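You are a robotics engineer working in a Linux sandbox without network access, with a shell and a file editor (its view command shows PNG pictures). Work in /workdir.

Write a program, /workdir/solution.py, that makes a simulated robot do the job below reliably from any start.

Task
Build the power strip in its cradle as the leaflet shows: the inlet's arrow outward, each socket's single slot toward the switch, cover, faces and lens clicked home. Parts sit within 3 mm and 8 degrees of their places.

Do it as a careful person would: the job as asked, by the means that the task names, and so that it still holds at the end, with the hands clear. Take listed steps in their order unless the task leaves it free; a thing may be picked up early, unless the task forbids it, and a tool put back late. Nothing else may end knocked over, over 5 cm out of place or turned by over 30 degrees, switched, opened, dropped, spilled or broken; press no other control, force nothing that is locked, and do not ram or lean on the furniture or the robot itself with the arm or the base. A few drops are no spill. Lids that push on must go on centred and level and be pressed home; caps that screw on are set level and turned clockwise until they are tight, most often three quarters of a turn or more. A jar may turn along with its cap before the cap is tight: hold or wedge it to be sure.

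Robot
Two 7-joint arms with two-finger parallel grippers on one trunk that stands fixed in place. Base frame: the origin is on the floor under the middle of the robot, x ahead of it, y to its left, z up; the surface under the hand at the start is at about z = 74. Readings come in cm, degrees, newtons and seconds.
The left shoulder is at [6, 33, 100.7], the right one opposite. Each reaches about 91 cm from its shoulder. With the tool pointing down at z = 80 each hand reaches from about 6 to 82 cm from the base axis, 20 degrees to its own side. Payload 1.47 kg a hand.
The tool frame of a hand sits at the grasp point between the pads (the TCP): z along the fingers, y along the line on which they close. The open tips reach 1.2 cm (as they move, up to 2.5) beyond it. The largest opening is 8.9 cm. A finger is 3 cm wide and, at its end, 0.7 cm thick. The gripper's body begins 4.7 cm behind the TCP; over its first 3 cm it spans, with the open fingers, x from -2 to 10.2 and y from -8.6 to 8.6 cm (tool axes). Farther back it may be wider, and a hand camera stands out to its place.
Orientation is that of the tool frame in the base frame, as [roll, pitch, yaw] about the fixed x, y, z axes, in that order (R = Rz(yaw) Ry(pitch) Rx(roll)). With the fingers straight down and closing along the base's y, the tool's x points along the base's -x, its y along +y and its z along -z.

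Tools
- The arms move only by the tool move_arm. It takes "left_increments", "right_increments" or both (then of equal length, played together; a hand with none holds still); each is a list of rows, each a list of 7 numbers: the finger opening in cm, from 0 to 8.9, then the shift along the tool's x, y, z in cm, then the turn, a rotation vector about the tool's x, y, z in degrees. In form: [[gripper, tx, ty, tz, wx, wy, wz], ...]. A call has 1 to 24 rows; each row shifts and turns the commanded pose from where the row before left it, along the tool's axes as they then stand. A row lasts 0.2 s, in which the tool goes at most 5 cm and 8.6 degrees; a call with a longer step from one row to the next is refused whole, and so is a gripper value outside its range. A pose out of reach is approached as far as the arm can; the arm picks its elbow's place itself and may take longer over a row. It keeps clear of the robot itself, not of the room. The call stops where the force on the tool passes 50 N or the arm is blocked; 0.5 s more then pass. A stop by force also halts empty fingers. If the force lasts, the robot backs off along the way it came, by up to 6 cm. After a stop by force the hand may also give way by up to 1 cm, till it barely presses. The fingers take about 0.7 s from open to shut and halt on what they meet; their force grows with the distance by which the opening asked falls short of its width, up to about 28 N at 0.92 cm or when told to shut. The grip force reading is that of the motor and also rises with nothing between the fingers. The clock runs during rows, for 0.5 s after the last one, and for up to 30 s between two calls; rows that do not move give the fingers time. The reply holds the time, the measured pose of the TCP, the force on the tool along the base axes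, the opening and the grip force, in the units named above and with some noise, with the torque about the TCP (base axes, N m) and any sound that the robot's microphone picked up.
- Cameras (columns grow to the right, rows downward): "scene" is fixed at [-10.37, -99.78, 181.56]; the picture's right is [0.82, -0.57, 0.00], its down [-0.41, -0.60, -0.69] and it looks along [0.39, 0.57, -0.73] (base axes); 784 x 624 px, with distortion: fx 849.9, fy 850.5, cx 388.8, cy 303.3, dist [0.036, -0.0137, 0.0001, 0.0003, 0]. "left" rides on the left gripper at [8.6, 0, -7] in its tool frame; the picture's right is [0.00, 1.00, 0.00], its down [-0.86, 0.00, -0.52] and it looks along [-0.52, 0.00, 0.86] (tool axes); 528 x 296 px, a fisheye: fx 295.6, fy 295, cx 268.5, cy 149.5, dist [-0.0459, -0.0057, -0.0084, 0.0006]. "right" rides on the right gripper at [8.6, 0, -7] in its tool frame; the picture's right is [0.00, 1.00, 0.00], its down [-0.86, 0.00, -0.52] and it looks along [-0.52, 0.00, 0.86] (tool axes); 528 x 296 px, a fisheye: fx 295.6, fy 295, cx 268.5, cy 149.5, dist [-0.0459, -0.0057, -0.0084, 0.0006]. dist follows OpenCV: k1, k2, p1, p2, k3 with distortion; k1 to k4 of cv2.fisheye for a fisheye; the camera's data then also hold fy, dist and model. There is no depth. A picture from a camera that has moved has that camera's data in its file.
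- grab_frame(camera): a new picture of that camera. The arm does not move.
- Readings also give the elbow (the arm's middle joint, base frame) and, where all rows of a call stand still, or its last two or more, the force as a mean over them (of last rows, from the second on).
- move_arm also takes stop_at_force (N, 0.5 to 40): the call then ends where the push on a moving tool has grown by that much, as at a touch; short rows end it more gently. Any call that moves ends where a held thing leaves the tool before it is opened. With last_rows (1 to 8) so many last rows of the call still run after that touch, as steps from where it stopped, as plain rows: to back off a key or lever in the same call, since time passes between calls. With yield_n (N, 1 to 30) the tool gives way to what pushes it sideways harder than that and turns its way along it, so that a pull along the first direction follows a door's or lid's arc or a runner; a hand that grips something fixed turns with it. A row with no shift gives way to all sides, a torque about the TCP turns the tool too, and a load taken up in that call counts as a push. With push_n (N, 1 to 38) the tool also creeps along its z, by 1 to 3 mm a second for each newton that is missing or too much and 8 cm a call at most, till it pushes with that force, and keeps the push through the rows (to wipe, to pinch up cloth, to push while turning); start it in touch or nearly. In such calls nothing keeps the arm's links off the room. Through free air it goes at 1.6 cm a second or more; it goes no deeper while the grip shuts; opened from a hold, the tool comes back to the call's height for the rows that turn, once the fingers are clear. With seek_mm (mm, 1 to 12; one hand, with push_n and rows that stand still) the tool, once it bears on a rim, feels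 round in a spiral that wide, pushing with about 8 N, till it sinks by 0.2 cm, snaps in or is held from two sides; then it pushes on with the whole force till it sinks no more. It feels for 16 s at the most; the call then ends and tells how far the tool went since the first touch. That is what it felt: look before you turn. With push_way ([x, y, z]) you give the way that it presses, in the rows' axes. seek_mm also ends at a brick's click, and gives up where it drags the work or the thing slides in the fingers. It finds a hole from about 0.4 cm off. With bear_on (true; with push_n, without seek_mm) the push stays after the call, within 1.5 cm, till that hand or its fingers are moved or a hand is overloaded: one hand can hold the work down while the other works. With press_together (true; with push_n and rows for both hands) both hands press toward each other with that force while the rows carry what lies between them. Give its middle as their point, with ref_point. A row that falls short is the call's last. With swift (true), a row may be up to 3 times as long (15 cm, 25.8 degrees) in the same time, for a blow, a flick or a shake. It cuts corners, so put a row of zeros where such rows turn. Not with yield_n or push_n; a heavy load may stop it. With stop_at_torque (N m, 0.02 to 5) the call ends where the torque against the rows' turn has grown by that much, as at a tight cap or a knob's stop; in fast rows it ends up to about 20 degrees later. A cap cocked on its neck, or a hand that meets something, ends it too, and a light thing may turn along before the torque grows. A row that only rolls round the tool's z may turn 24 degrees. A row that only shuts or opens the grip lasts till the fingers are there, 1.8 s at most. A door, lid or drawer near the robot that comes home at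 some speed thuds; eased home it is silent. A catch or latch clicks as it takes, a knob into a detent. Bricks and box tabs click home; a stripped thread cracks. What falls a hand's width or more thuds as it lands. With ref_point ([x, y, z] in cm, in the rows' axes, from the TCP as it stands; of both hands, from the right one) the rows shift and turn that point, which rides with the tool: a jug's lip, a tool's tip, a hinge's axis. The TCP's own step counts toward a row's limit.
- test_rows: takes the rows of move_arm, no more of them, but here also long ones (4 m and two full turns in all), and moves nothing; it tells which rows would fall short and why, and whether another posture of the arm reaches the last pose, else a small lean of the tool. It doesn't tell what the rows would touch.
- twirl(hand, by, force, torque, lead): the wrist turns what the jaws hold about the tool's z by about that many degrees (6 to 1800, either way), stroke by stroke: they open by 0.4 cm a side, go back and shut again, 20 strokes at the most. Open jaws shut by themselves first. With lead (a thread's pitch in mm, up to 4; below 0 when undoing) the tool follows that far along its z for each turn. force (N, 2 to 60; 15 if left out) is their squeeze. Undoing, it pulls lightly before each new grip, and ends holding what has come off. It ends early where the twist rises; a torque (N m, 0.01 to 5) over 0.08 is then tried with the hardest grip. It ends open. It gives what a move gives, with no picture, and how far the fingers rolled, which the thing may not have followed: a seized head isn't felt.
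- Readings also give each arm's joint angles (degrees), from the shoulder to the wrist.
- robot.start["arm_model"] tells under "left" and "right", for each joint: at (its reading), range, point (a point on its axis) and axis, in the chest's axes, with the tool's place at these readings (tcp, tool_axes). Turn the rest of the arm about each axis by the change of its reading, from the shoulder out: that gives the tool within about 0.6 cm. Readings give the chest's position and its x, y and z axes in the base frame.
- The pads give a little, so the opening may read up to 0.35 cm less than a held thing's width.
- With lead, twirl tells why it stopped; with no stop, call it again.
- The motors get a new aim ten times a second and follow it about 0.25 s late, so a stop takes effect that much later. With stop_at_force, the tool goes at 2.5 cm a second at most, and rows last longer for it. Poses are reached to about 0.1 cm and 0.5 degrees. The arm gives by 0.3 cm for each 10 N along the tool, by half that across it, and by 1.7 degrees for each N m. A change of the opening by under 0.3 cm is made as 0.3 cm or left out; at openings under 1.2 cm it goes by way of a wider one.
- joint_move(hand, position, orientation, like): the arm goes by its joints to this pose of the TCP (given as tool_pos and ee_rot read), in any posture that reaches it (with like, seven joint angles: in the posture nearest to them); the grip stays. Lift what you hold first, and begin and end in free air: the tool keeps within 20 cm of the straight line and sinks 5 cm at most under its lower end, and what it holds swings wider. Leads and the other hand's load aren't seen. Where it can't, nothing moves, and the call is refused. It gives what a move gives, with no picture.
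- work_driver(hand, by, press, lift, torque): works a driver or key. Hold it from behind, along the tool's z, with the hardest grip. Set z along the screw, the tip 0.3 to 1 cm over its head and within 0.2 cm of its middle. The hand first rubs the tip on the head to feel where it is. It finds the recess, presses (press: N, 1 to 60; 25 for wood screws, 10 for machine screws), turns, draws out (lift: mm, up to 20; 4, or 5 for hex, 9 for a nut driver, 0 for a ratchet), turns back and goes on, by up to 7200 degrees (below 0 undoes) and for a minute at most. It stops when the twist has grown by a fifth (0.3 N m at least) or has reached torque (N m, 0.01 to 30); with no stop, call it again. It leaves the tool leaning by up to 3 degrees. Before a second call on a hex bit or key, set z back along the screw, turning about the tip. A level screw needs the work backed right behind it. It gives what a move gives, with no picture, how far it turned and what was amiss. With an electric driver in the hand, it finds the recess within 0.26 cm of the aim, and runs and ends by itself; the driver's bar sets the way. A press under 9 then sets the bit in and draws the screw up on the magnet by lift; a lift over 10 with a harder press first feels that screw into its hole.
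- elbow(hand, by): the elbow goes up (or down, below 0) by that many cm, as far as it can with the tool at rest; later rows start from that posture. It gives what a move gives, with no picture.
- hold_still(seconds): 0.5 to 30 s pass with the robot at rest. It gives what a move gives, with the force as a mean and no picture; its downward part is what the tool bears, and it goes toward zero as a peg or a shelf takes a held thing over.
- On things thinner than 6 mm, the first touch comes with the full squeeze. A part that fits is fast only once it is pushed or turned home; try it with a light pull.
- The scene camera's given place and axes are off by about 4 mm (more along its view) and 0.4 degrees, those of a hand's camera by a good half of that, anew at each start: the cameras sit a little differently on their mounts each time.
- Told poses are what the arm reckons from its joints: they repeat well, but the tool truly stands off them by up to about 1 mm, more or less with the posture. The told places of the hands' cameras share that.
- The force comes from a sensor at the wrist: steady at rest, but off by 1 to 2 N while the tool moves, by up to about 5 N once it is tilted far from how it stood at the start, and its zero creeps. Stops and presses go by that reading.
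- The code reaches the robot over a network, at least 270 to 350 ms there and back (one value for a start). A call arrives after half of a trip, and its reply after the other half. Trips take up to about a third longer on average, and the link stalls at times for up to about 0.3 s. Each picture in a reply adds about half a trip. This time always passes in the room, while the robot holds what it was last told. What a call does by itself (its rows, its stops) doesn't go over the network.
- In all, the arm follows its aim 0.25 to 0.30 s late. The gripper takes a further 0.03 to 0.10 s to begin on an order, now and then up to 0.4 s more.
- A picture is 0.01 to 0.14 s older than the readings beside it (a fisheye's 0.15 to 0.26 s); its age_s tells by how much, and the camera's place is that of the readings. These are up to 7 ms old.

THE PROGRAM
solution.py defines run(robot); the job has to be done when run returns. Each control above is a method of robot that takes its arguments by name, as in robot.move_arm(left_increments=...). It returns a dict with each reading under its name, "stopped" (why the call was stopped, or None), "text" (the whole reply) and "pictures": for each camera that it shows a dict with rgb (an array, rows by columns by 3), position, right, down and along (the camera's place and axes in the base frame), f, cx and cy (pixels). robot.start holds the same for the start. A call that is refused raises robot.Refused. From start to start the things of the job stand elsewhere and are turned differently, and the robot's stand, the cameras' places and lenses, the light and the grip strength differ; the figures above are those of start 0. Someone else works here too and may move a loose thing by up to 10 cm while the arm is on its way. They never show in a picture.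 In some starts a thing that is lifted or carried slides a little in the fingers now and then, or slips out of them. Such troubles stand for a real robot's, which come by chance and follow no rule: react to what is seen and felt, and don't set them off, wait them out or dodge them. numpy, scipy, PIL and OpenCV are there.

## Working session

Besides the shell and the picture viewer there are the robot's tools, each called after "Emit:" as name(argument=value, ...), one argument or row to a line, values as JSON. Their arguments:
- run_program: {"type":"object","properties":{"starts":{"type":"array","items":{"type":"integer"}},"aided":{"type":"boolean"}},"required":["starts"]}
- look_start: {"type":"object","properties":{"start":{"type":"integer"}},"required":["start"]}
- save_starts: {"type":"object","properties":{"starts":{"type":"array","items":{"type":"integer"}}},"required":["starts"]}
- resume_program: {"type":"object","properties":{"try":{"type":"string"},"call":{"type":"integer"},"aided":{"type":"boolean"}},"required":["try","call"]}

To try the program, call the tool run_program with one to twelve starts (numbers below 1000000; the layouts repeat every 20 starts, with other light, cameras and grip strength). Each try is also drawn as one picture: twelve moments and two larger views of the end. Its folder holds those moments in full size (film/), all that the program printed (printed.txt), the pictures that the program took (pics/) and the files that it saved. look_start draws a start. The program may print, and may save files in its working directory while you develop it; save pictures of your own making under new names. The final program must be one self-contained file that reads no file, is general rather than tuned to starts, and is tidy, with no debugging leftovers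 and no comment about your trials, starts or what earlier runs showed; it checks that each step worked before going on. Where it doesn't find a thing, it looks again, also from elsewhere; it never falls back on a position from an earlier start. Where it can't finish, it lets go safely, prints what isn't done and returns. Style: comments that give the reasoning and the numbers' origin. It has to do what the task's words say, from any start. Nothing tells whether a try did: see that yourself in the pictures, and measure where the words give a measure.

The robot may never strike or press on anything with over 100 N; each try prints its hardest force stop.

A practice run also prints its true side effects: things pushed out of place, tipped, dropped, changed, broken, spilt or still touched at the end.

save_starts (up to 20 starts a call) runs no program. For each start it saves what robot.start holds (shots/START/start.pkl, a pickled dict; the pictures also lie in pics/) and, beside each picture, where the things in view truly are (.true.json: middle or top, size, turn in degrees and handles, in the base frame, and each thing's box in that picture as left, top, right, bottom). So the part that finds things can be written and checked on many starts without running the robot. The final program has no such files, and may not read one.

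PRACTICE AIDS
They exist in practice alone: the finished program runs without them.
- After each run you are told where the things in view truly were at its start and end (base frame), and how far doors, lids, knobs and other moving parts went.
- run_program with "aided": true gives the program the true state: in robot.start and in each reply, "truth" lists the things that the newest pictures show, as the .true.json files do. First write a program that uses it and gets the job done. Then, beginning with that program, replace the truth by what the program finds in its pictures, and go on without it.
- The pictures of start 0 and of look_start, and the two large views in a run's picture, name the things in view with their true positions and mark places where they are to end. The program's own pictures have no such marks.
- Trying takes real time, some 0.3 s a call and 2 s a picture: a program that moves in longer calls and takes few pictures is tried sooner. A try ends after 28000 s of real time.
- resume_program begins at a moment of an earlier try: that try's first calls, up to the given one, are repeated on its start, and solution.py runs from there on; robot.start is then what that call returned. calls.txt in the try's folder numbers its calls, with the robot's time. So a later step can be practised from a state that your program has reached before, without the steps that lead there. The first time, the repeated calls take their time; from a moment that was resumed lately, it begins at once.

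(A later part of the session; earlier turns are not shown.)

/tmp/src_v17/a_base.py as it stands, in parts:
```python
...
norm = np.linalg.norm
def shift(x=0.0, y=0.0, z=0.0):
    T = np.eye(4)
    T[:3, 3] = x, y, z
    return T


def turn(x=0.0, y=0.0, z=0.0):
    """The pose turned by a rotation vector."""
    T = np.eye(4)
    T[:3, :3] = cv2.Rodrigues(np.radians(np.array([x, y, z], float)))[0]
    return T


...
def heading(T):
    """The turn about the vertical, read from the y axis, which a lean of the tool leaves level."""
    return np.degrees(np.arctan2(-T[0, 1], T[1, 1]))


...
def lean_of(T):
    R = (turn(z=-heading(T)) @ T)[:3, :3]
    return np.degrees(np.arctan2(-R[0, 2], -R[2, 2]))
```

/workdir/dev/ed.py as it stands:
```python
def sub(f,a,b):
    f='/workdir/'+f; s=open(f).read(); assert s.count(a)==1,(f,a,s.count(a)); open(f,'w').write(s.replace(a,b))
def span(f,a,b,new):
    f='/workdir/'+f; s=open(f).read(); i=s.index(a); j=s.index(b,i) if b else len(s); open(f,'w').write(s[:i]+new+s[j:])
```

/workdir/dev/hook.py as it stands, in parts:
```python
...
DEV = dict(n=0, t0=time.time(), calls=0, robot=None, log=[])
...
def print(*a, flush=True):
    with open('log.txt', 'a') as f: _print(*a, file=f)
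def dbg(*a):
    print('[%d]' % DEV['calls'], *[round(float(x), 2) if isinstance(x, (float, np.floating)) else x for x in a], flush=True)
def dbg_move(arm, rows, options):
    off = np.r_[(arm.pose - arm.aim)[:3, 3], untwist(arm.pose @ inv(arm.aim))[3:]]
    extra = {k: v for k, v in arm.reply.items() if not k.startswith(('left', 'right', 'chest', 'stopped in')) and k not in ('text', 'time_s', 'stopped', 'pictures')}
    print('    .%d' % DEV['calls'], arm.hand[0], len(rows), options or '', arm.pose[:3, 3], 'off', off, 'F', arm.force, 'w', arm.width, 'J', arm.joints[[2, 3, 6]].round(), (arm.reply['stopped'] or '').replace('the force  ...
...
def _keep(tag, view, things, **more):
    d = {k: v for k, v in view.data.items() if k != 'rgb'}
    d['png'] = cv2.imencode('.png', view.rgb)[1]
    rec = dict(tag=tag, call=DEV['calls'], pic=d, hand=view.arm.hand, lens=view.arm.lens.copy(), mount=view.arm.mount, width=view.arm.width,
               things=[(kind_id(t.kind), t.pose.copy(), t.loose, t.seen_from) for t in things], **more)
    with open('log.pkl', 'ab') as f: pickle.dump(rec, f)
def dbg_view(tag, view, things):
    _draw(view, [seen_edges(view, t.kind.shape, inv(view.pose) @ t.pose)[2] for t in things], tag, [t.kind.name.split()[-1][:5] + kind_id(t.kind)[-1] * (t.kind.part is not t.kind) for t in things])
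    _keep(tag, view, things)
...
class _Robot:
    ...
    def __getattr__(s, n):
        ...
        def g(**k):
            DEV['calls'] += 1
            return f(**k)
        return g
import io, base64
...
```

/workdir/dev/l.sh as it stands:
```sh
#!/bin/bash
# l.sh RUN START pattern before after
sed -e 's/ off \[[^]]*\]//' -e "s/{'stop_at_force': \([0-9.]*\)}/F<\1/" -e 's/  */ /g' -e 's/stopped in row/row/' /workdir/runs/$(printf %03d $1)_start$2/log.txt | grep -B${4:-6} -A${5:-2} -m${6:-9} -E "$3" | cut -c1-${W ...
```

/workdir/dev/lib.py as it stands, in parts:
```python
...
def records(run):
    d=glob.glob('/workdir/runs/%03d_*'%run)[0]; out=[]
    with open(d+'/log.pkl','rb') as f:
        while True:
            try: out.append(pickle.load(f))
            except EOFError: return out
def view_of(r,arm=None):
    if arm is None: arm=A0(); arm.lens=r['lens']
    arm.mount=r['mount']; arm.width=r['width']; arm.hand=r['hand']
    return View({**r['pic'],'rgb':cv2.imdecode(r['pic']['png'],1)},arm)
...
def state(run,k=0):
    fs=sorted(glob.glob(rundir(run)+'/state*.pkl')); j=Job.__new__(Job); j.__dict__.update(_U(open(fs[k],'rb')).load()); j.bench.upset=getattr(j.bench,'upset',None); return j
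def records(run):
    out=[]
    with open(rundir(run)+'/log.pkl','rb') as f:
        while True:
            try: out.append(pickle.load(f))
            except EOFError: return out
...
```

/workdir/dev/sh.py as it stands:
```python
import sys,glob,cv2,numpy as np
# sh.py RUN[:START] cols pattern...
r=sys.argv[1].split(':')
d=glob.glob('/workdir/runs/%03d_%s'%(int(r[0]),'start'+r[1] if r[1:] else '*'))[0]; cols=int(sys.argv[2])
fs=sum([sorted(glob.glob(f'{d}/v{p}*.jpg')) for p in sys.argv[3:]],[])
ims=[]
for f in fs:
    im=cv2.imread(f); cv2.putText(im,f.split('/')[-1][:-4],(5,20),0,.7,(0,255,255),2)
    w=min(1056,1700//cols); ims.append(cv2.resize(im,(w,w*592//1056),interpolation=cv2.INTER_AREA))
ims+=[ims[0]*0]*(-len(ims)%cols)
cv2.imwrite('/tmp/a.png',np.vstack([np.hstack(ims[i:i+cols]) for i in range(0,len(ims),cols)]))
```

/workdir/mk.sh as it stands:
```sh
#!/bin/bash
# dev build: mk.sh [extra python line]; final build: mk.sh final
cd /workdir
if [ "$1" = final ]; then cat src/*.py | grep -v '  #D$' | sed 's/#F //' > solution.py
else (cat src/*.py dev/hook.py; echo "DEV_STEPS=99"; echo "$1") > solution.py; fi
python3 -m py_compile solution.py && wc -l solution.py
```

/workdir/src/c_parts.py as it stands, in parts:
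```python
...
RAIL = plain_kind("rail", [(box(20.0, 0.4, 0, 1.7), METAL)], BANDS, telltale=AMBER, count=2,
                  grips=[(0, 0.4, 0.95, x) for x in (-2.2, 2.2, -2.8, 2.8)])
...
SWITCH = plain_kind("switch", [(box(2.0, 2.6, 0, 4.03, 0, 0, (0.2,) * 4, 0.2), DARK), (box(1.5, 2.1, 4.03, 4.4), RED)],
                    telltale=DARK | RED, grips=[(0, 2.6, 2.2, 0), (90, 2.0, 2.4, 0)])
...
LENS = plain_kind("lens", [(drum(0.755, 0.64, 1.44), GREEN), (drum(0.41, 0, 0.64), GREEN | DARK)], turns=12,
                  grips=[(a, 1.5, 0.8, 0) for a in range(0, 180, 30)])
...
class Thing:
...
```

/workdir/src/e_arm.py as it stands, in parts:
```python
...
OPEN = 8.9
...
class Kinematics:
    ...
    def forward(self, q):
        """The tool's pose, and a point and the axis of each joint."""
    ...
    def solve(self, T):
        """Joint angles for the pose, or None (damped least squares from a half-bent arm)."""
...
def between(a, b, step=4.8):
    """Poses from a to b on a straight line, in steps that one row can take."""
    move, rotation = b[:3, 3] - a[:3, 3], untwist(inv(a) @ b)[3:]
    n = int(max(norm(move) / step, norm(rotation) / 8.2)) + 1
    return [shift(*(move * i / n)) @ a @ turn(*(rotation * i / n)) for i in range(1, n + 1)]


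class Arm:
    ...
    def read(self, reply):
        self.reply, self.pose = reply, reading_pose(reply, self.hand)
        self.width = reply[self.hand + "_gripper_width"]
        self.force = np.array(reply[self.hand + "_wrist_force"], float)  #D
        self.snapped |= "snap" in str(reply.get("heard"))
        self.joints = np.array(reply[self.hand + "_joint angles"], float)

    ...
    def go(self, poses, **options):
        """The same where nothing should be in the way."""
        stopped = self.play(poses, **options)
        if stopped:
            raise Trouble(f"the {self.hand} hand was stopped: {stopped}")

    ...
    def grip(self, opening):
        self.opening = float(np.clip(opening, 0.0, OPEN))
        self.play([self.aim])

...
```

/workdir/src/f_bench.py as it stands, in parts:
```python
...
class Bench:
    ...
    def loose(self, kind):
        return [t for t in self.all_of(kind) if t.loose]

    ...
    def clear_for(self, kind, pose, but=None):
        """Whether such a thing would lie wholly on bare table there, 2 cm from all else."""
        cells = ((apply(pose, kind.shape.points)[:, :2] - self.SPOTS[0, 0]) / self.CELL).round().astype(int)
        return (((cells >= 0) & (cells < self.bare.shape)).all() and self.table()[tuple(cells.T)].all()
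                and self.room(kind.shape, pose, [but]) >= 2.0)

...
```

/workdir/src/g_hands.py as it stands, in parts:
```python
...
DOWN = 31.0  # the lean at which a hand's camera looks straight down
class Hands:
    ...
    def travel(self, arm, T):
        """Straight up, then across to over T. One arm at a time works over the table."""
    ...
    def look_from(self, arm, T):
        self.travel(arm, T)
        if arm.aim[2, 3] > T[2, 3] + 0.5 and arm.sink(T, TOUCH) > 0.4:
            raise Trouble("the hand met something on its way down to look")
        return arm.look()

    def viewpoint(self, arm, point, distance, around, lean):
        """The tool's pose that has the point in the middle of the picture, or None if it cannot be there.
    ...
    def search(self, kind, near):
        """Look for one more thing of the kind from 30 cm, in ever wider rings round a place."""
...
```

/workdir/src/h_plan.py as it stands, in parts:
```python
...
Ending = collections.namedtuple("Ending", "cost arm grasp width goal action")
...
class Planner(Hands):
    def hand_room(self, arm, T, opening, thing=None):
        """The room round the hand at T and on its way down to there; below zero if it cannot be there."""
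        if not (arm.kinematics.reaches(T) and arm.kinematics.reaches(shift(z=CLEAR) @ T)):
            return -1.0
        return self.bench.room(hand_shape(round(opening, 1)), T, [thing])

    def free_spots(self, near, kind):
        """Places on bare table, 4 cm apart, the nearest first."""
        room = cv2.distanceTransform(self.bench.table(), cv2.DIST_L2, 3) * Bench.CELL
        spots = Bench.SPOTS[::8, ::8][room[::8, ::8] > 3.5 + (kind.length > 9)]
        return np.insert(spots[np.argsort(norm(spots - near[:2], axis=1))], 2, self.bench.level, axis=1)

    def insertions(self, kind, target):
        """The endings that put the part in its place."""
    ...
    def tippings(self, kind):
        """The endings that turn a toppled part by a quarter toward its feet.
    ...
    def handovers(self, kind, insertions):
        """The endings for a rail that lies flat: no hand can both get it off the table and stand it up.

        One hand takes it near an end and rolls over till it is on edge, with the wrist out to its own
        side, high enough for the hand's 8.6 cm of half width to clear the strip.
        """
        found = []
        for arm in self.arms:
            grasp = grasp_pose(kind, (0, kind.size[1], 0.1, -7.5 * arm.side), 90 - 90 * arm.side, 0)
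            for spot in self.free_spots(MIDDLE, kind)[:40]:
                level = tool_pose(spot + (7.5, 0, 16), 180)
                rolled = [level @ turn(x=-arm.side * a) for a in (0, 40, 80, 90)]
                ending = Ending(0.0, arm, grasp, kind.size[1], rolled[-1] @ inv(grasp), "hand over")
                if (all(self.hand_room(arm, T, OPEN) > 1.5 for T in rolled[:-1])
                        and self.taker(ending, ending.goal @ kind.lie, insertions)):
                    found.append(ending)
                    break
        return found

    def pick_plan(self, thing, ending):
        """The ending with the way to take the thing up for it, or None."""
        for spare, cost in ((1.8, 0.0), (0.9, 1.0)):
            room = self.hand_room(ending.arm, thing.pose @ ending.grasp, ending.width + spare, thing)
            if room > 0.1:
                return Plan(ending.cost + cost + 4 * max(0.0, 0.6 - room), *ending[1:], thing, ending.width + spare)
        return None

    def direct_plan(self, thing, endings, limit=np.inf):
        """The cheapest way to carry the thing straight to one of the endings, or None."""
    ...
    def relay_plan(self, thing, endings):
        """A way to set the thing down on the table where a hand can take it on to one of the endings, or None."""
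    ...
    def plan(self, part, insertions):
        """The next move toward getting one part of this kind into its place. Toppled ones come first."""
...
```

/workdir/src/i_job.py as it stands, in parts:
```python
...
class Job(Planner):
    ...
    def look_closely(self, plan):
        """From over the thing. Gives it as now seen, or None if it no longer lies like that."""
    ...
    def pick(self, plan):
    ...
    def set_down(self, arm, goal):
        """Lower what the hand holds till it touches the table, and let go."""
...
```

```bash
cd /workdir && cat > /tmp/e.py <<'E'
exec(open('/workdir/dev/ed.py').read())
sub('src/h_plan.py','0.1, -7.5 * arm.side), 90 - 90 * arm.side, 0)','0.1, 7.5 * arm.side), 90 + 90 * arm.side, 0)')
f='dev/hook.py'
sub(f,"            return f(**k)\n","""            r = f(**k)
            if 'truth' in r and n == 'grab_frame': DEV['truth'] = r['truth']
            return r
""")
sub(f,"for t in things], **more)","for t in things], truth=DEV.get('truth'), **more)")
open('/workdir/dev/hook.py','a').write('''
# ---- test of righting: lay parts over on purpose before their step
DEV_TOPPLE = ()
_fit = Job.fit_part
def _lay(job, thing, angle):
    k = copy.copy(thing.kind); k.grips = [(angle, k.size[1 - angle // 90 % 2], max(.25, k.size[2] - 2), 0)]
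    E = job.tippings(k)
    for _ in range(4):
        p = job.direct_plan(thing, E) or job.relay_plan(thing, E)
        thing = job.look_closely(p); p = job.pick_plan(thing, Ending(*p[:6]))
        job.pick(p); job.set_down(p.arm, p.goal)
        if p.action == 'tip': return p.goal
        thing = Thing(thing.kind, p.goal); job.bench.things.append(thing)
def _fit2(job, part, place):
    n = DEV.setdefault('seed', int(abs(job.strip[0, 3]) * 100)) + job.done
    if job.done in DEV_TOPPLE and (part.toppled) and DEV.get('toppled') != job.done:
        DEV['toppled'] = job.done
        try:
            ins = job.insertions(part, job.strip @ place)
            p = job.plan(part, ins); thing = p.thing
            if part is RAIL:
                thing = job.look_closely(p); p = job.pick_plan(thing, Ending(*p[:6])); job.pick(p); arm = p.arm
                for spot in job.free_spots(np.array([42., -20.]), RAIL):
                    goal = shift(*spot) @ turn(z=heading(thing.pose) + n % 5 * 20)
                    if job.bench.clear_for(RAIL, goal) and job.hand_room(arm, goal @ p.grasp, 5) > 1: break
                job.travel(arm, goal @ p.grasp); arm.go(between(arm.aim, shift(z=3) @ goal @ p.grasp @ turn(x=15 * (n % 2 * 2 - 1)))); arm.load = None; arm.grip(5); arm.go(between(arm.aim, shift(z=7) @ goal @ p.grasp)); job.last_seen[RAIL] = goal[:3, 3]
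            else:
                goal = _lay(job, thing, n % 4 * 90 * (part is not LENS))
                if n % 3 == 2 and part is not SWITCH:
                    job.search(part, goal[:3, 3]); t = [t for t in job.bench.loose(part) if t.kind is not part]
                    if t: goal = _lay(job, t[0], 180)
            for around, lean, d in ((180, DOWN, 30), (150, 0, 18), (270, 0, 18), (60, -15, 18), (210, DOWN, 18)):
                arm = job.working; T = job.viewpoint(arm, goal[:3, 3] * (1, 1, 0) + (0, 0, job.bench.level), d, around, lean)
                if T is not None: arm.opening = OPEN; v = job.look_from(arm, T); dbg_view('lie', v, job.bench.things)
            dbg('LIE', part.name, [(t['centre'], t['yaw'], t['tilt']) for t in DEV.get('truth') or [] if isinstance(t, dict) and t.get('tilt')])
        except Exception: print('DEV', traceback.format_exc())
    return _fit(job, part, place)
Job.fit_part = _fit2
''')
E
python3 /tmp/e.py; OMP_NUM_THREADS=1 python3 dev/p2.py 17:1 | head -1; ./mk.sh "DEV_TOPPLE=(1,3,4,6,7,8,10,11,12,15,16,19)"
```

```text
toppled rail 0 [20.   1.7  0.4] 2 0.1s 0.6s goal [36.   18.64 90.06] up [ 0. -0.  1.] hand low 7.40 pick low 0.10  hand over hand over NONE set down
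1807 solution.py
```

Emit:
run_program(
  starts=[7,8,9],
  aided=true,
)

```text
start 7: the program ran to its end; ended at 1054 s after 509 calls; force stops 0; side effects: strip carrier is still touched; picture: runs/018_start7/film.png
truly, at the start (base frame, cm): lower shell middle [30.6, -9.9, 74.9], turned -89.0 degrees; contact rail middle [44.2, -43.2, 75.2], turned 1.0 degrees; contact rail middle [44.3, -47.0, 75.2], turned 1.0 degrees; mains inlet middle [28.9, 9.8, 75.5], turned 64.0 degrees; rocker switch middle [26.4, 39.5, 76.2], turned -175.0 degrees; sleeved resistor middle [55.9, 25.4, 74.5], turned 159.0 degrees; contact block middle [40.3, 43.0, 75.0], turned 160.0 degrees; safety shutter middle [38.7, 35.9, 74.6], turned -118.0 degrees; contact block middle [56.1, 38.7, 75.0], turned -140.0 degrees; safety shutter middle [69.9, 24.2, 74.6], turned -28.0 degrees; contact block middle [50.1, 22.5, 75.0], turned -78.0 degrees; safety shutter middle [52.9, 10.5, 74.6], turned 163.0 degrees; contact block middle [62.3, 13.5, 75.0], turned -169.0 degrees; safety shutter middle [53.3, 17.6, 74.6], turned 125.0 degrees; strip cover middle [50.8, -11.0, 75.5], turned 94.0 degrees; socket face middle [35.4, -55.2, 74.7], turned -8.0 degrees
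truly, at the end (base frame, cm): lower shell middle [41.8, -3.5, 75.7], turned -90.0 degrees; contact rail middle [43.7, -8.5, 75.9], turned -90.0 degrees; contact rail middle [39.9, -8.5, 75.9], turned -90.0 degrees; mains inlet middle [41.9, 10.8, 76.6], turned -90.0 degrees; rocker switch middle [41.9, 6.8, 77.3], turned -90.0 degrees; sleeved resistor middle [41.9, 3.4, 76.4], turned 90.0 degrees; contact block middle [30.0, 5.2, 82.8], turned -33.0 degrees; safety shutter middle [38.7, 35.9, 74.6], turned -118.0 degrees; contact block middle [27.8, -0.1, 75.0], turned -57.0 degrees; safety shutter middle [69.9, 24.2, 74.6], turned -28.0 degrees; contact block middle [41.9, -11.3, 76.1], turned -90.0 degrees; safety shutter middle [52.9, 10.5, 74.6], turned 163.0 degrees; contact block middle [41.9, -16.5, 76.1], turned -90.0 degrees; safety shutter middle [53.3, 17.6, 74.6], turned 125.0 degrees; strip cover middle [50.8, -11.0, 75.5], turned 94.0 degrees; socket face middle [35.4, -55.2, 74.7], turned -8.0 degrees
real 1015 cpu 47 steps 8 ['[486] TROUBLE the right hand was stopped: the arm fell short', '[488] TROUBLE the right hand was stopped: the arm fell short', '[490] TROUBLE the right hand was stopped: the arm fell short', '[492] TROUBLE the right hand was stopped: the arm fell short', '[494] TROUBLE the right hand was stopped: the arm fell short', '[496] TROUBLE the right hand was stopped: the arm fell short', '[498] TROUBLE the right hand was stopped: the arm fell short', '[500] TROUBLE the right hand was stopped: the arm fell short']

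start 8: the program ran to its end; ended at 1564 s after 679 calls; force stops 0; side effects: none; picture: runs/018_start8/film.png
truly, at the start (base frame, cm): lower shell middle [29.0, -9.6, 74.9], turned -92.0 degrees; contact rail middle [35.2, -46.6, 75.2], turned -1.0 degrees; contact rail middle [35.2, -50.4, 75.2], turned -1.0 degrees; mains inlet middle [65.5, 9.1, 75.5], turned -160.0 degrees; rocker switch middle [35.3, -10.3, 76.2], turned 77.0 degrees; sleeved resistor middle [25.3, 9.4, 74.5], turned -120.0 degrees; contact block middle [53.4, 41.6, 75.0], turned -7.0 degrees; safety shutter middle [50.6, 16.9, 74.6], turned -174.0 degrees; contact block middle [65.6, 26.3, 75.0], turned 0.0 degrees; safety shutter middle [57.7, 17.1, 74.6], turned 96.0 degrees; contact block middle [56.6, 29.7, 75.0], turned -125.0 degrees; safety shutter middle [36.0, 27.9, 74.6], turned 31.0 degrees; contact block middle [71.1, 15.1, 75.0], turned -38.0 degrees; safety shutter middle [52.3, 7.7, 74.6], turned 39.0 degrees; strip cover middle [54.0, -11.9, 75.5], turned -93.0 degrees; socket face middle [33.4, -34.2, 74.7], turned -133.0 degrees
truly, at the end (base frame, cm): lower shell middle [41.8, -8.4, 75.7], turned -90.0 degrees; contact rail middle [43.8, -13.4, 75.9], turned -90.0 degrees; contact rail middle [40.0, -13.4, 75.9], turned -90.0 degrees; mains inlet middle [41.9, 5.8, 76.6], turned -90.0 degrees; rocker switch middle [41.9, 1.8, 77.3], turned 90.0 degrees; sleeved resistor middle [41.9, -1.5, 76.4], turned -90.0 degrees; contact block middle [32.0, 0.2, 75.5], turned -38.0 degrees; safety shutter middle [50.6, 16.9, 74.6], turned -174.0 degrees; contact block middle [65.6, 26.3, 75.0], turned 0.0 degrees; safety shutter middle [57.7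, 17.1, 74.6], turned 96.0 degrees; contact block middle [56.6, 29.7, 75.0], turned -125.0 degrees; safety shutter middle [36.0, 27.9, 74.6], turned 31.0 degrees; contact block middle [71.1, 15.1, 75.0], turned -38.0 degrees; safety shutter middle [52.3, 7.7, 74.6], turned 39.0 degrees; strip cover middle [54.0, -11.9, 75.5], turned -93.0 degrees; socket face middle [33.4, -34.2, 74.7], turned -133.0 degrees
real 1366 cpu 106 steps 6 ['[82] TROUBLE the shell slipped out of the fingers', '[282] TROUBLE the right hand was stopped: the arm fell short', '[432] TROUBLE the contact block could not be fitted', '[481] TROUBLE the contact block could not be fitted', '[530] TROUBLE the contact block could not be fitted', '[579] TROUBLE the contact block could not be fitted', '[628] TROUBLE the contact block could not be fitted', '[677] TROUBLE the contact block could not be fitted']

start 9: the program ran to its end; ended at 1294 s after 654 calls; force stops 0; side effects: none; picture: runs/018_start9/film.png
truly, at the start (base frame, cm): lower shell middle [36.5, -21.0, 74.9], turned -92.0 degrees; contact rail middle [48.8, -55.6, 75.2], turned -7.0 degrees; contact rail middle [48.3, -59.3, 75.2], turned -7.0 degrees; mains inlet middle [34.7, 21.7, 75.5], turned 15.0 degrees; rocker switch middle [43.5, 15.8, 76.2], turned -90.0 degrees; sleeved resistor middle [44.3, 8.4, 74.5], turned 101.0 degrees; contact block middle [30.3, 5.0, 75.0], turned 26.0 degrees; safety shutter middle [59.7, 21.4, 74.6], turned 47.0 degrees; contact block middle [52.7, 4.0, 75.0], turned -169.0 degrees; safety shutter middle [57.9, 5.4, 74.6], turned -60.0 degrees; contact block middle [33.9, 0.0, 75.0], turned 14.0 degrees; safety shutter middle [53.3, 9.5, 74.6], turned 8.0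 degrees; contact block middle [34.1, 14.8, 75.0], turned -154.0 degrees; safety shutter middle [66.5, 27.4, 74.6], turned -79.0 degrees; strip cover middle [59.8, -15.9, 75.5], turned -92.0 degrees; socket face middle [62.2, -39.7, 74.7], turned 13.0 degrees
truly, at the end (base frame, cm): lower shell middle [46.8, -18.5, 75.7], turned -90.0 degrees; contact rail middle [45.0, -23.5, 75.9], turned 90.0 degrees; contact rail middle [48.8, -23.5, 75.9], turned 90.0 degrees; mains inlet middle [69.5, 20.6, 75.5], turned 58.0 degrees; rocker switch middle [43.5, 15.8, 76.2], turned -90.0 degrees; sleeved resistor middle [44.3, 8.4, 74.5], turned 101.0 degrees; contact block middle [30.3, 5.0, 75.0], turned 26.0 degrees; safety shutter middle [59.7, 21.4, 74.6], turned 47.0 degrees; contact block middle [52.7, 4.0, 75.0], turned -169.0 degrees; safety shutter middle [57.9, 5.4, 74.6], turned -60.0 degrees; contact block middle [33.9, 0.0, 75.0], turned 14.0 degrees; safety shutter middle [53.3, 9.5, 74.6], turned 8.0 degrees; contact block middle [34.1, 14.8, 75.0], turned -154.0 degrees; safety shutter middle [66.5, 27.4, 74.6], turned -79.0 degrees; strip cover middle [59.8, -15.9, 75.5], turned -92.0 degrees; socket face middle [62.2, -39.7, 74.7], turned 13.0 degrees
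real 1136 cpu 104 steps 3 ['[252] TROUBLE no inlet was found', '[334] TROUBLE no inlet was found', '[414] TROUBLE no inlet was found', '[491] TROUBLE no inlet was found', '[575] TROUBLE no inlet was found', '[652] TROUBLE no inlet was found', 'Not done: inlet (1), switch (1), resistor (1), contact block (4), shut']
```

```bash
cd /workdir; grep -E "PLAN|TROUBLE|LIE|DEV|set down|Error|Trying" runs/018_start7/log.txt | cut -c1-150 | sed 's/  */ /g' | head -60; W=170 dev/l.sh 18 7 '^\[486\] TROUBLE' 8 4 1
```

```text
[75] PLAN shell insert right [30.62 -9.9 74.95] yaw -89.3 lean -0.0 5.6 7.4 [41.77 -3.36 74.77]
[111] LIE rail [([36.0, -32.1, 74.2], 41.0, 90)]
[114] PLAN toppled rail hand over right [ 36.03 -32.04 74.22] yaw 41.21 lean -0.0 1.7 3.5 [32. 2.64 90.02]
[149] PLAN rail insert right [ 44.3 -43.15 75.27] yaw -178.88 lean -0.0 0.4 2.2 [43.68 -8.32 75.07]
[178] set down inlet -0.13 [ 0.9 -1.1 0.9]
[197] LIE inlet [([39.9, -8.4, 75.9], -90.0, 180), ([44.0, 20.0, 75.5], -96.0, 90)]
[201] PLAN toppled inlet tip right [44.05 19.88 75.52] yaw -5.59 lean -25.0 2.2 4.0 [33.18 -0.93 75.52]
[213] set down toppled inlet 0.07 [ 0.1 -0.8 1.3]
[219] PLAN inlet insert right [31.97 0.03 75.52] yaw 142.55 lean -0.0 2.2 4.0 [41.72 10.88 75.07]
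[249] set down switch 0.04 [-0.5 -0.5 0.9]
[265] set down switch -0.05 [ 0.7 -1.7 1. ]
[285] LIE switch [([39.9, -8.4, 75.9], -90.0, 180), ([31.7, 8.1, 75.0], 177.0, 90)]
[289] PLAN toppled switch tip right [31.56 8.18 75.02] yaw -2.78 lean -25.0 2.6 4.4 [28.83 -0.56 76.22]
[299] set down toppled switch 0.01 [ 0.3 -0.7 1.3]
[306] PLAN switch insert right [27.98 0.12 76.22] yaw 147.31 lean -0.0 2.6 4.4 [41.73 6.88 75.07]
[325] PLAN resistor insert left [55.99 25.26 74.52] yaw -111.96 lean -0.0 1.0 2.8 [41.74 3.48 75.92]
[351] set down contact block -0.15 [1. 0.8 1.8]
[373] LIE contact block [([39.9, -8.4, 75.9], -90.0, 180), ([41.9, 6.9, 77.3], -90.0, 1), ([31.9, 0.0, 75.5], -142.0, 90)]
[376] PLAN toppled contact block tip left [31.88 -0.03 75.52] yaw 37.25 lean -13.0 2.68 4.48 [33.45 -7.94 75.01]
[386] set down toppled contact block 0.17 [0.6 0.3 1.6]
[393] PLAN contact block insert left [62.41 13.43 75.04] yaw 101.12 lean -0.0 3.0 4.8 [ 41.8 -16.32 75.07]
[421] set down contact block -0.17 [-1.1 -2.3 1.4]
[440] LIE contact block [([39.9, -8.4, 75.9], -90.0, 180), ([41.9, 6.8, 77.3], -90.0, 1), ([59.9, 8.1, 75.3], 5.0, 90)]
[443] PLAN toppled contact block tip left [59.98 8.02 75.36] yaw -83.28 lean -13.0 3.0 4.8 [29.08 0.72 75. ]
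[451] set down toppled contact block 0.17 [0.9 0.4 1. ]
[458] PLAN contact block insert left [50.13 22.4 75.04] yaw -168.42 lean -0.0 3.0 4.8 [ 41.79 -11.12 75.07]
DEV Traceback (most recent call last):
[486] TROUBLE the right hand was stopped: the arm fell short
Trying again: the right hand was stopped: the arm fell short
[488] TROUBLE the right hand was stopped: the arm fell short
Trying again: the right hand was stopped: the arm fell short
[490] TROUBLE the right hand was stopped: the arm fell short
Trying again: the right hand was stopped: the arm fell short
[492] TROUBLE the right hand was stopped: the arm fell short
Trying again: the right hand was stopped: the arm fell short
[494] TROUBLE the right hand was stopped: the arm fell short
Trying again: the right hand was stopped: the arm fell short
[496] TROUBLE the right hand was stopped: the arm fell short
[498] TROUBLE the right hand was stopped: the arm fell short
Trying again: the right hand was stopped: the arm fell short
[500] TROUBLE the right hand was stopped: the arm fell short
Trying again: the right hand was stopped: the arm fell short
[502] TROUBLE the right hand was stopped: the arm fell short
Trying again: the right hand was stopped: the arm fell short
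[504] TROUBLE the right hand was stopped: the arm fell short
Trying again: the right hand was stopped: the arm fell short
[506] TROUBLE the right hand was stopped: the arm fell short
Trying again: the right hand was stopped: the arm fell short
[508] TROUBLE the right hand was stopped: the arm fell short
 arm.go(path)
 ~~~~~~^^^^^^
 File "solution.py", line 868, in go
 raise Trouble(f"the {self.hand} hand was stopped: {stopped}")
<run_path>.Trouble: the right hand was stopped: the arm fell short

 .485 r 1 [28.37 6.22 84.59] F [ 0.1 -1.3 0. ] w 2.6 J [ 52. 116. 151.] {'truth': [{'name': 'lower shell', 'centre': [41.8, -3.5, 75.7], 'size': [32.0, 5.6, 1.8], 'yaw': 
 .486 r 1 [28.36 6.23 84.58] F [ 0.3 -1.1 0.1] w 2.6 J [ 52. 116. 151.] {'truth': [{'name': 'lower shell', 'centre': [41.8, -3.5, 75.7], 'size': [32.0, 5.6, 1.8], 'yaw': 
[486] TROUBLE the right hand was stopped: the arm fell short
Trying again: the right hand was stopped: the arm fell short
 .488 r 1 [28.37 6.23 84.58] F [ 0.1 -1.3 0.2] w 2.6 J [ 52. 116. 151.] {'truth': [{'name': 'lower shell', 'centre': [41.8, -3.5, 75.7], 'size': [32.0, 5.6, 1.8], 'yaw': 
[488] TROUBLE the right hand was stopped: the arm fell short
Trying again: the right hand was stopped: the arm fell short
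```

```bash
cd /workdir && sed -i "s/ {'truth'.*//" runs/018_*/log.txt && sed -i "s/k not in ('text', 'time_s'/k not in ('truth', 'text', 'time_s'/" dev/hook.py && grep -E "^ +\.4(7[6-9]|8[0-5]) |^\[4(7[6-9]|8[0-5])\]" runs/018_start7/log.txt | sed 's/  */ /g' | cut -c1-170; sed -n '484,485p' runs/018_start7/calls.txt | cut -c1-300; echo; grep -E "^ +\.2(7[6-9]|8[0-9]) |^\[2(7[6-9]|8[0-9])\]" runs/018_start8/log.txt | sed 's/  */ /g' | cut -c1-170; echo;  grep -E "PLAN|TROUBLE|LIE|DEV|set down|Error" runs/018_start8/log.txt | cut -c1-130 | sed -e 's/  */ /g' | sed -n '1,32p'
```

```text
 .476 r 24 [ 31.22 -18.28 89.42] off [-0.01 0.17 0.07 0.04 0.03 -0.17] F [ 0. -0.9 0.3] w 4.49 J [ 9. 160. -80.] 
 .477 r 8 [30.61 -7.77 83.89] off [-0. 0.15 0.07 0.27 0.11 0.2 ] F [ 0.2 -1.7 0.3] w 4.49 J [ 15. 163. -95.] 
[478] close contact block [31.75 -7.9 75.04] 2.13 0.62
 .479 r 15 {'stop_at_force': 6.0} [30.53 -7.96 77.26] off [-0.05 -0.02 0.06 0.36 0.11 0.24] F [ 0.5 -1.4 0.3] w 4.49 J [ 21. 158. -61.] 
[480] bottom [0.05 0.08 0. ] 1.56 0.48
 .481 r 1 [30.53 -7.95 77.29] off [0. 0.01 0.03 0.33 0.11 0.23] F [ 0.6 -1.3 0.5] w 2.6 J [ 21. 158. -61.] 
[481] held 2.6 [-0.05 0.05 0.13 -0.23 -0.1 -1.35]
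 .482 r 3 [30.53 -8. 84.28] off [ 0. -0.04 -0.01 0.16 -0.09 0.14] F [ 0.4 -1.3 0. ] w 2.6 J [ 16. 164. -96.] 
 .483 r 24 [23.86 -5.27 84.98] off [ 0.01 0.09 -0. 0.23 -0.16 -0.15] F [ 0.1 -0.4 -0.2] w 2.6 J [ 27. 152. 34.] 
 .484 r 14 [28.35 6.2 84.2 ] off [-1.79 -2.98 0.29 7.7 11.69 0.25] F [ 0.2 -1.3 0.1] w 2.6 J [ 52. 116. 151.] 
 .485 r 1 [28.37 6.22 84.59] off [ 0.02 0.02 -0.01 -0.11 0.07 -0.05] F [ 0.1 -1.3 0. ] w 2.6 J [ 52. 116. 151.] 
484 1035.0 s move_arm
485 1036.0 s move_arm

[276] close toppled switch [43.66 16.06 75.02] -7.5 0.82
 .277 r 15 {'stop_at_force': 6.0} [43.22 16.21 77.19] off [ 0.03 0.09 -0.01 0.17 -0.12 -0.11] F [0.1 0. 0.3] w 4.45 J [ 14. 100. -77.] 
[278] bottom [-0.03 -0.02 -0. ] -0.17 0.77
 .279 r 1 [43.22 16.2 77.23] off [ 0. -0.01 0.04 0.17 -0.12 -0.11] F [0.2 0. 0.3] w 2.59 J [ 14. 100. -77.] 
[279] held 2.59 [ 0.06 -0.1 0.01 0.19 0.1 -0.02]
 .280 r 3 [43.21 16.11 84.35] off [-0.01 -0.1 0.12 0.17 -0.12 -0.01] F [ 0.1 0.3 -0.3] w 2.59 J [ 18. 100. -83.] 
 .281 r 24 [25.55 1.47 84.81] off [-0.07 0.09 -0.13 0.29 -0.18 0.03] F [ 0.5 -0.1 -0.3] w 2.59 J [ 12. 141. 57.] 
 .282 r 12 [27.33 8.02 84.15] off [-2.77 -5.08 0.39 11.77 19.88 -0.03] F [-0.2 0. 0. ] w 2.59 J [ 21. 119. 139.] 
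[282] TROUBLE the right hand was stopped: the arm fell short
 .284 r 1 [27.41 7.98 84.74] off [ 0.08 -0.04 -0.03 0.1 0.17 0. ] F [ 0.1 -0.1 -0.1] w 2.59 J [ 68. 116. 149.] 
 .285 r 1 [26.4 4.81 84.78] off [-0.03 -0.1 0.01 0.05 0.09 0.1 ] F [0.4 0. 0.1] w 2.59 J [ 72. 124. 151.] 
[286] elbow [ 32.6 19.4 49.4 125. -54. 73. 144.1] [-0.05 0.1 -0.06] None
 .287 r 18 {'stop_at_force': 6.0} [26.45 4.97 77.74] off [ 0.02 0.06 1.47 -0.17 -0.13 0.04] F [-0.4 0. 0.8] w 2.59 J [ 43. 124. 153.] stopped in row 17 (right hand): F
[287] set down toppled switch -0.03 [-0.4 0. 0.8]
 .289 r 1 [26.47 4.96 77.74] off [ 0.04 0.05 0. -0.17 -0.13 0.04] F [0.1 0. 0.3] w 3.28 J [ 43. 124. 153.] 

[75] PLAN shell insert right [29.07 -9.51 74.95] yaw -91.57 lean -0.0 5.6 7.4 [41.83 -8.43 74.77]
[82] TROUBLE the shell slipped out of the fingers
[85] PLAN shell insert right [29.2 -9.22 74.95] yaw -92.33 lean -0.0 5.6 7.4 [41.83 -8.43 74.77]
[126] LIE rail [([60.0, -52.1, 74.2], 59.0, 90)]
[129] PLAN toppled rail hand over right [ 59.98 -52.06 74.22] yaw 59.42 lean -0.0 1.7 3.5 [44. 18.64 90.02]
[156] PLAN rail insert right [ 35.24 -46.67 75.27] yaw -0.63 lean -0.0 0.4 2.2 [ 43.76 -13.44 75.07]
DEV Traceback (most recent call last):
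[192] PLAN toppled inlet tip right [46.07 16.31 75.52] yaw 131.09 lean -25.0 2.2 4.0 [41.49 15.88 75.52]
[202] set down toppled inlet 0.14 [ 0.4 -0.5 0.8]
[210] PLAN inlet insert left [40.12 16.12 75.52] yaw 175.17 lean -0.0 2.2 4.0 [41.88 5.77 75.07]
[235] set down switch 0.0 [ 0.1 -0.7 1.2]
[247] set down switch -0.05 [-0.4 -0.4 0.8]
[267] LIE switch [([40.0, -13.5, 75.9], -90.0, 180), ([43.7, 16.1, 75.0], 172.0, 90)]
[271] PLAN toppled switch tip right [43.64 16.1 75.02] yaw -7.35 lean -25.0 2.6 4.4 [32.87 11.5 76.22]
[282] TROUBLE the right hand was stopped: the arm fell short
[287] set down toppled switch -0.03 [-0.4 0. 0.8]
[293] PLAN toppled switch tip right [29.92 2.96 75.02] yaw 149.67 lean -25.0 2.6 4.4 [44.99 15.86 76.22]
[301] set down toppled switch 0.03 [-0.2 -0.2 1.3]
[309] PLAN switch insert right [43.98 16.06 76.22] yaw -7.5 lean -0.0 2.6 4.4 [41.88 1.77 75.07]
[326] PLAN resistor insert right [25.45 9.31 74.52] yaw 149.5 lean -0.0 1.0 2.8 [41.87 -1.63 75.92]
[351] set down contact block -0.01 [-0.3 0.2 1.3]
[366] set down contact block -0.06 [ 0.6 -0.4 1.1]
[386] LIE contact block [([40.0, -13.4, 75.9], -90.0, 180), ([32.0, 0.2, 75.5], -38.0, 90)]
[389] PLAN toppled contact block tip right [32.07 0.16 75.52] yaw 142.87 lean -13.0 2.68 4.48 [33.23 7.22 75.01]
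[392] PLAN toppled contact block tip right [31.99 0.18 75.52] yaw -38.44 lean -13.0 2.68 4.48 [33.23 7.22 75.01]
[396] PLAN toppled contact block tip right [32.19 0.06 75.52] yaw 142.33 lean -13.0 2.68 4.48 [33.23 7.22 75.01]
[400] PLAN toppled contact block tip right [31.99 0.18 75.52] yaw -37.94 lean -13.0 2.68 4.48 [33.23 7.22 75.01]
[404] PLAN toppled contact block tip right [32.19 0.07 75.52] yaw 142.11 lean -13.0 2.68 4.48 [33.23 7.22 75.01]
[408] PLAN toppled contact block tip right [31.97 0.2 75.52] yaw -38.0 lean -13.0 2.68 4.48 [33.23 7.22 75.01]
[412] PLAN toppled contact block tip right [32.15 0.09 75.52] yaw 142.27 lean -13.0 2.68 4.48 [33.23 7.22 75.01]
[416] PLAN toppled contact block tip right [32.03 0.18 75.52] yaw -38.21 lean -13.0 2.68 4.48 [33.23 7.22 75.01]
[420] PLAN toppled contact block tip right [32.15 0.07 75.52] yaw 142.01 lean -13.0 2.68 4.48 [33.23 7.22 75.01]
```

```bash
cd /workdir && grep -E "PLAN|TROUBLE|LIE|DEV|set down|Error|gone" runs/018_start9/log.txt | cut -c1-130 | sed -e 's/  */ /g' | sed -n '1,12p'; grep -A12 DEV runs/018_start9/log.txt | head -20 | cut -c1-150;  W=170 dev/l.sh 18 8 '^\[82\] TROUBLE' 5 9 1; python3 dev/sh.py 18:7 3 '1[01]*_lie' 11[5-9]_close
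```

```text
[64] PLAN shell insert right [ 36.52 -21.15 74.97] yaw -92.36 lean -0.0 5.6 7.4 [ 46.79 -18.41 74.79]
[104] LIE rail [([64.0, -55.9, 74.2], 73.0, 90)]
[107] PLAN toppled rail hand over right [ 64.05 -55.88 74.24] yaw -106.75 lean -0.0 1.7 3.5 [40. 6.64 90.04]
[132] PLAN rail insert right [ 48.45 -59.35 75.29] yaw 172.95 lean -0.0 0.4 2.2 [ 48.66 -23.37 75.09]
[159] set down inlet -0.06 [ 0.5 -0.7 0.9]
[165] LIE inlet [([45.0, -23.5, 75.9], 90.0, 180), ([68.0, 12.0, 75.5], 66.0, 90)]
[167] PLAN toppled inlet set down right [68.01 12.07 75.54] yaw -24.36 lean -30.0 2.2 4.0 [36. 8. 74.04]
[169] gone toppled inlet [68.01 12.07 75.54] (np.float64(-17.138902869490124), np.float64(-1.0765492102065615), np.float64(0.75698
[252] TROUBLE no inlet was found
[334] TROUBLE no inlet was found
[414] TROUBLE no inlet was found
[491] TROUBLE no inlet was found
 .79 r 24 F<6.0 [29.22 -5.06 76.44] F [0.2 0.2 0.1] w 7.39 J [ 9. 151. -37.] 
[80] bottom [ 0.01 0.04 -0. ] 0.04 0.74
 .81 r 1 [29.2 -5.06 76.48] F [0.2 0.3 0.2] w 5.6 J [ 9. 151. -37.] 
[81] held 5.6 [-0.01 -0.02 0.04 -0. -0.1 0.19]
 .82 r 3 [29.17 -5.05 83.44] F [0.5 0.2 0.1] w 4.4 J [ 10. 150. -40.] row 3 (right hand): the held thing left the tool; the commanded pose is now the measured one
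[82] TROUBLE the shell slipped out of the fingers
Trying again: the shell slipped out of the fingers
 .84 r 6 [ 26.85 -7.91 101.55] F [0. 0.3 0. ] w 8.88 J [ 13. 163. -13.] 
[85] PLAN shell insert right [29.2 -9.22 74.95] yaw -92.33 lean -0.0 5.6 7.4 [41.83 -8.43 74.77]
 .86 r 10 [29.4 -4.63 87.78] F [0.1 0.3 0.2] w 7.36 J [ 10. 146. -40.] 
[87] close shell [29.22 -9.22 74.95] -92.48 0.75
 .88 r 24 F<6.0 [29.43 -4.8 76.4 ] F [0.1 0.4 0.3] w 7.36 J [ 10. 150. -35.] 
[89] bottom [0.01 0.01 0. ] 0.01 0.74
 .90 r 1 [29.42 -4.79 76.43] F [0.6 0.4 0. ] w 5.6 J [ 10. 150. -35.] 
[90] held 5.6 [ 0.07 -0. -0.01 0.1 -0.1 -0.22]
```

View /tmp/a.png

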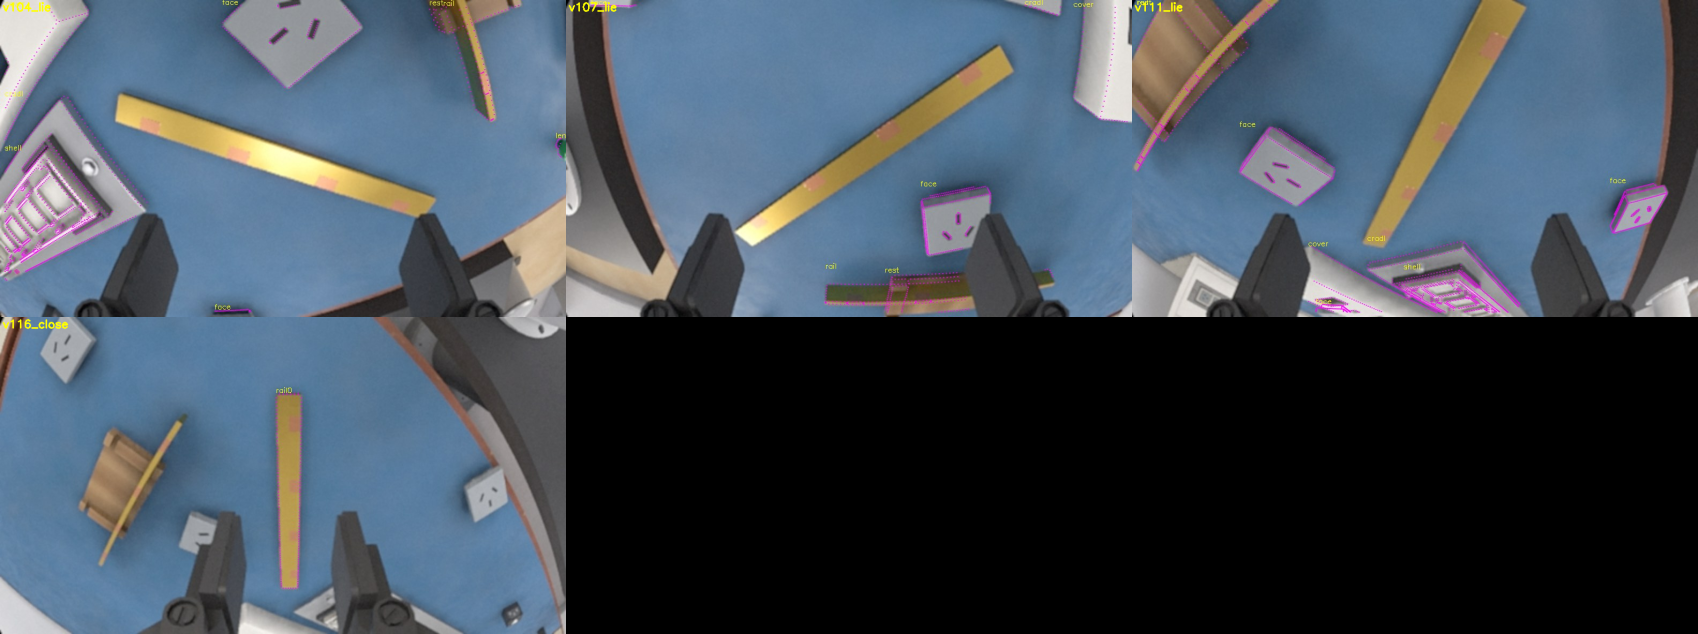

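```bash
cd /workdir && cat > /tmp/q.py <<'E'
exec(open('/workdir/dev/lib.py').read())
j=state((18,7)); K=j.arms[0].kinematics
import re
for run,calls in (((18,7),(487,)),((18,8),(283,))):
    for r in records(run):
        if r['call'] in calls: v=view_of(r); print(v.tool[:3,3],lean_of(v.tool),heading(v.tool),K.forward(K.solve(v.tool))[1][[3,5]],K.solve(v.tool))
R=records((18,9))
for r in R:
    if r['tag']=='note' and 166<r['call']<190: print(r['call'],[(n,p[:2,3].round(1).tolist(),round(sf)) for n,p,l,sf in r['things'] if norm(p[:2,3]-(69.5,20.6))<3])
E
python3 /tmp/q.py; python3 dev/sh.py 18:9 3 169_note 17[0-5]_note 165_lie; cp /tmp/a.png /tmp/b.png;  python3 dev/sh.py 18:8 3 '3[78]*_lie' 39[0-5]_close; python3 -c "
import cv2,numpy as np; cv2.imwrite('/tmp/a.png',np.vstack([cv2.imread('/tmp/b.png'),cv2.imread('/tmp/a.png')]))"
```

```text
[28.37  6.21 84.6 ] 49.07021995317793 147.75092688347664 [[  8.56 -17.78 126.16]
 [ 13.28  10.01 105.22]] [ 80.37  21.03   0.   118.33 -47.21  71.99 140.92]
[27.35  8.05 84.1 ] 39.85776427077048 149.91344101790685 [[  8.84 -18.91 126.77]
 [ 14.54   9.19 106.5 ]] [ 78.53  18.69   0.   119.32 -42.54  64.15 135.52]
167 []
169 []
171 [('contact block', [69.4, 20.9], 30)]
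174 [('contact block', [69.4, 20.9], 30)]
176 [('contact block', [69.4, 20.9], 30)]
178 [('contact block', [69.4, 20.9], 30)]
180 [('contact block', [69.4, 20.9], 30)]
183 [('contact block', [69.4, 20.9], 30)]
185 [('contact block', [69.4, 20.9], 30)]
187 [('contact block', [69.4, 20.9], 30)]
189 [('contact block', [69.4, 20.9], 30)]
```

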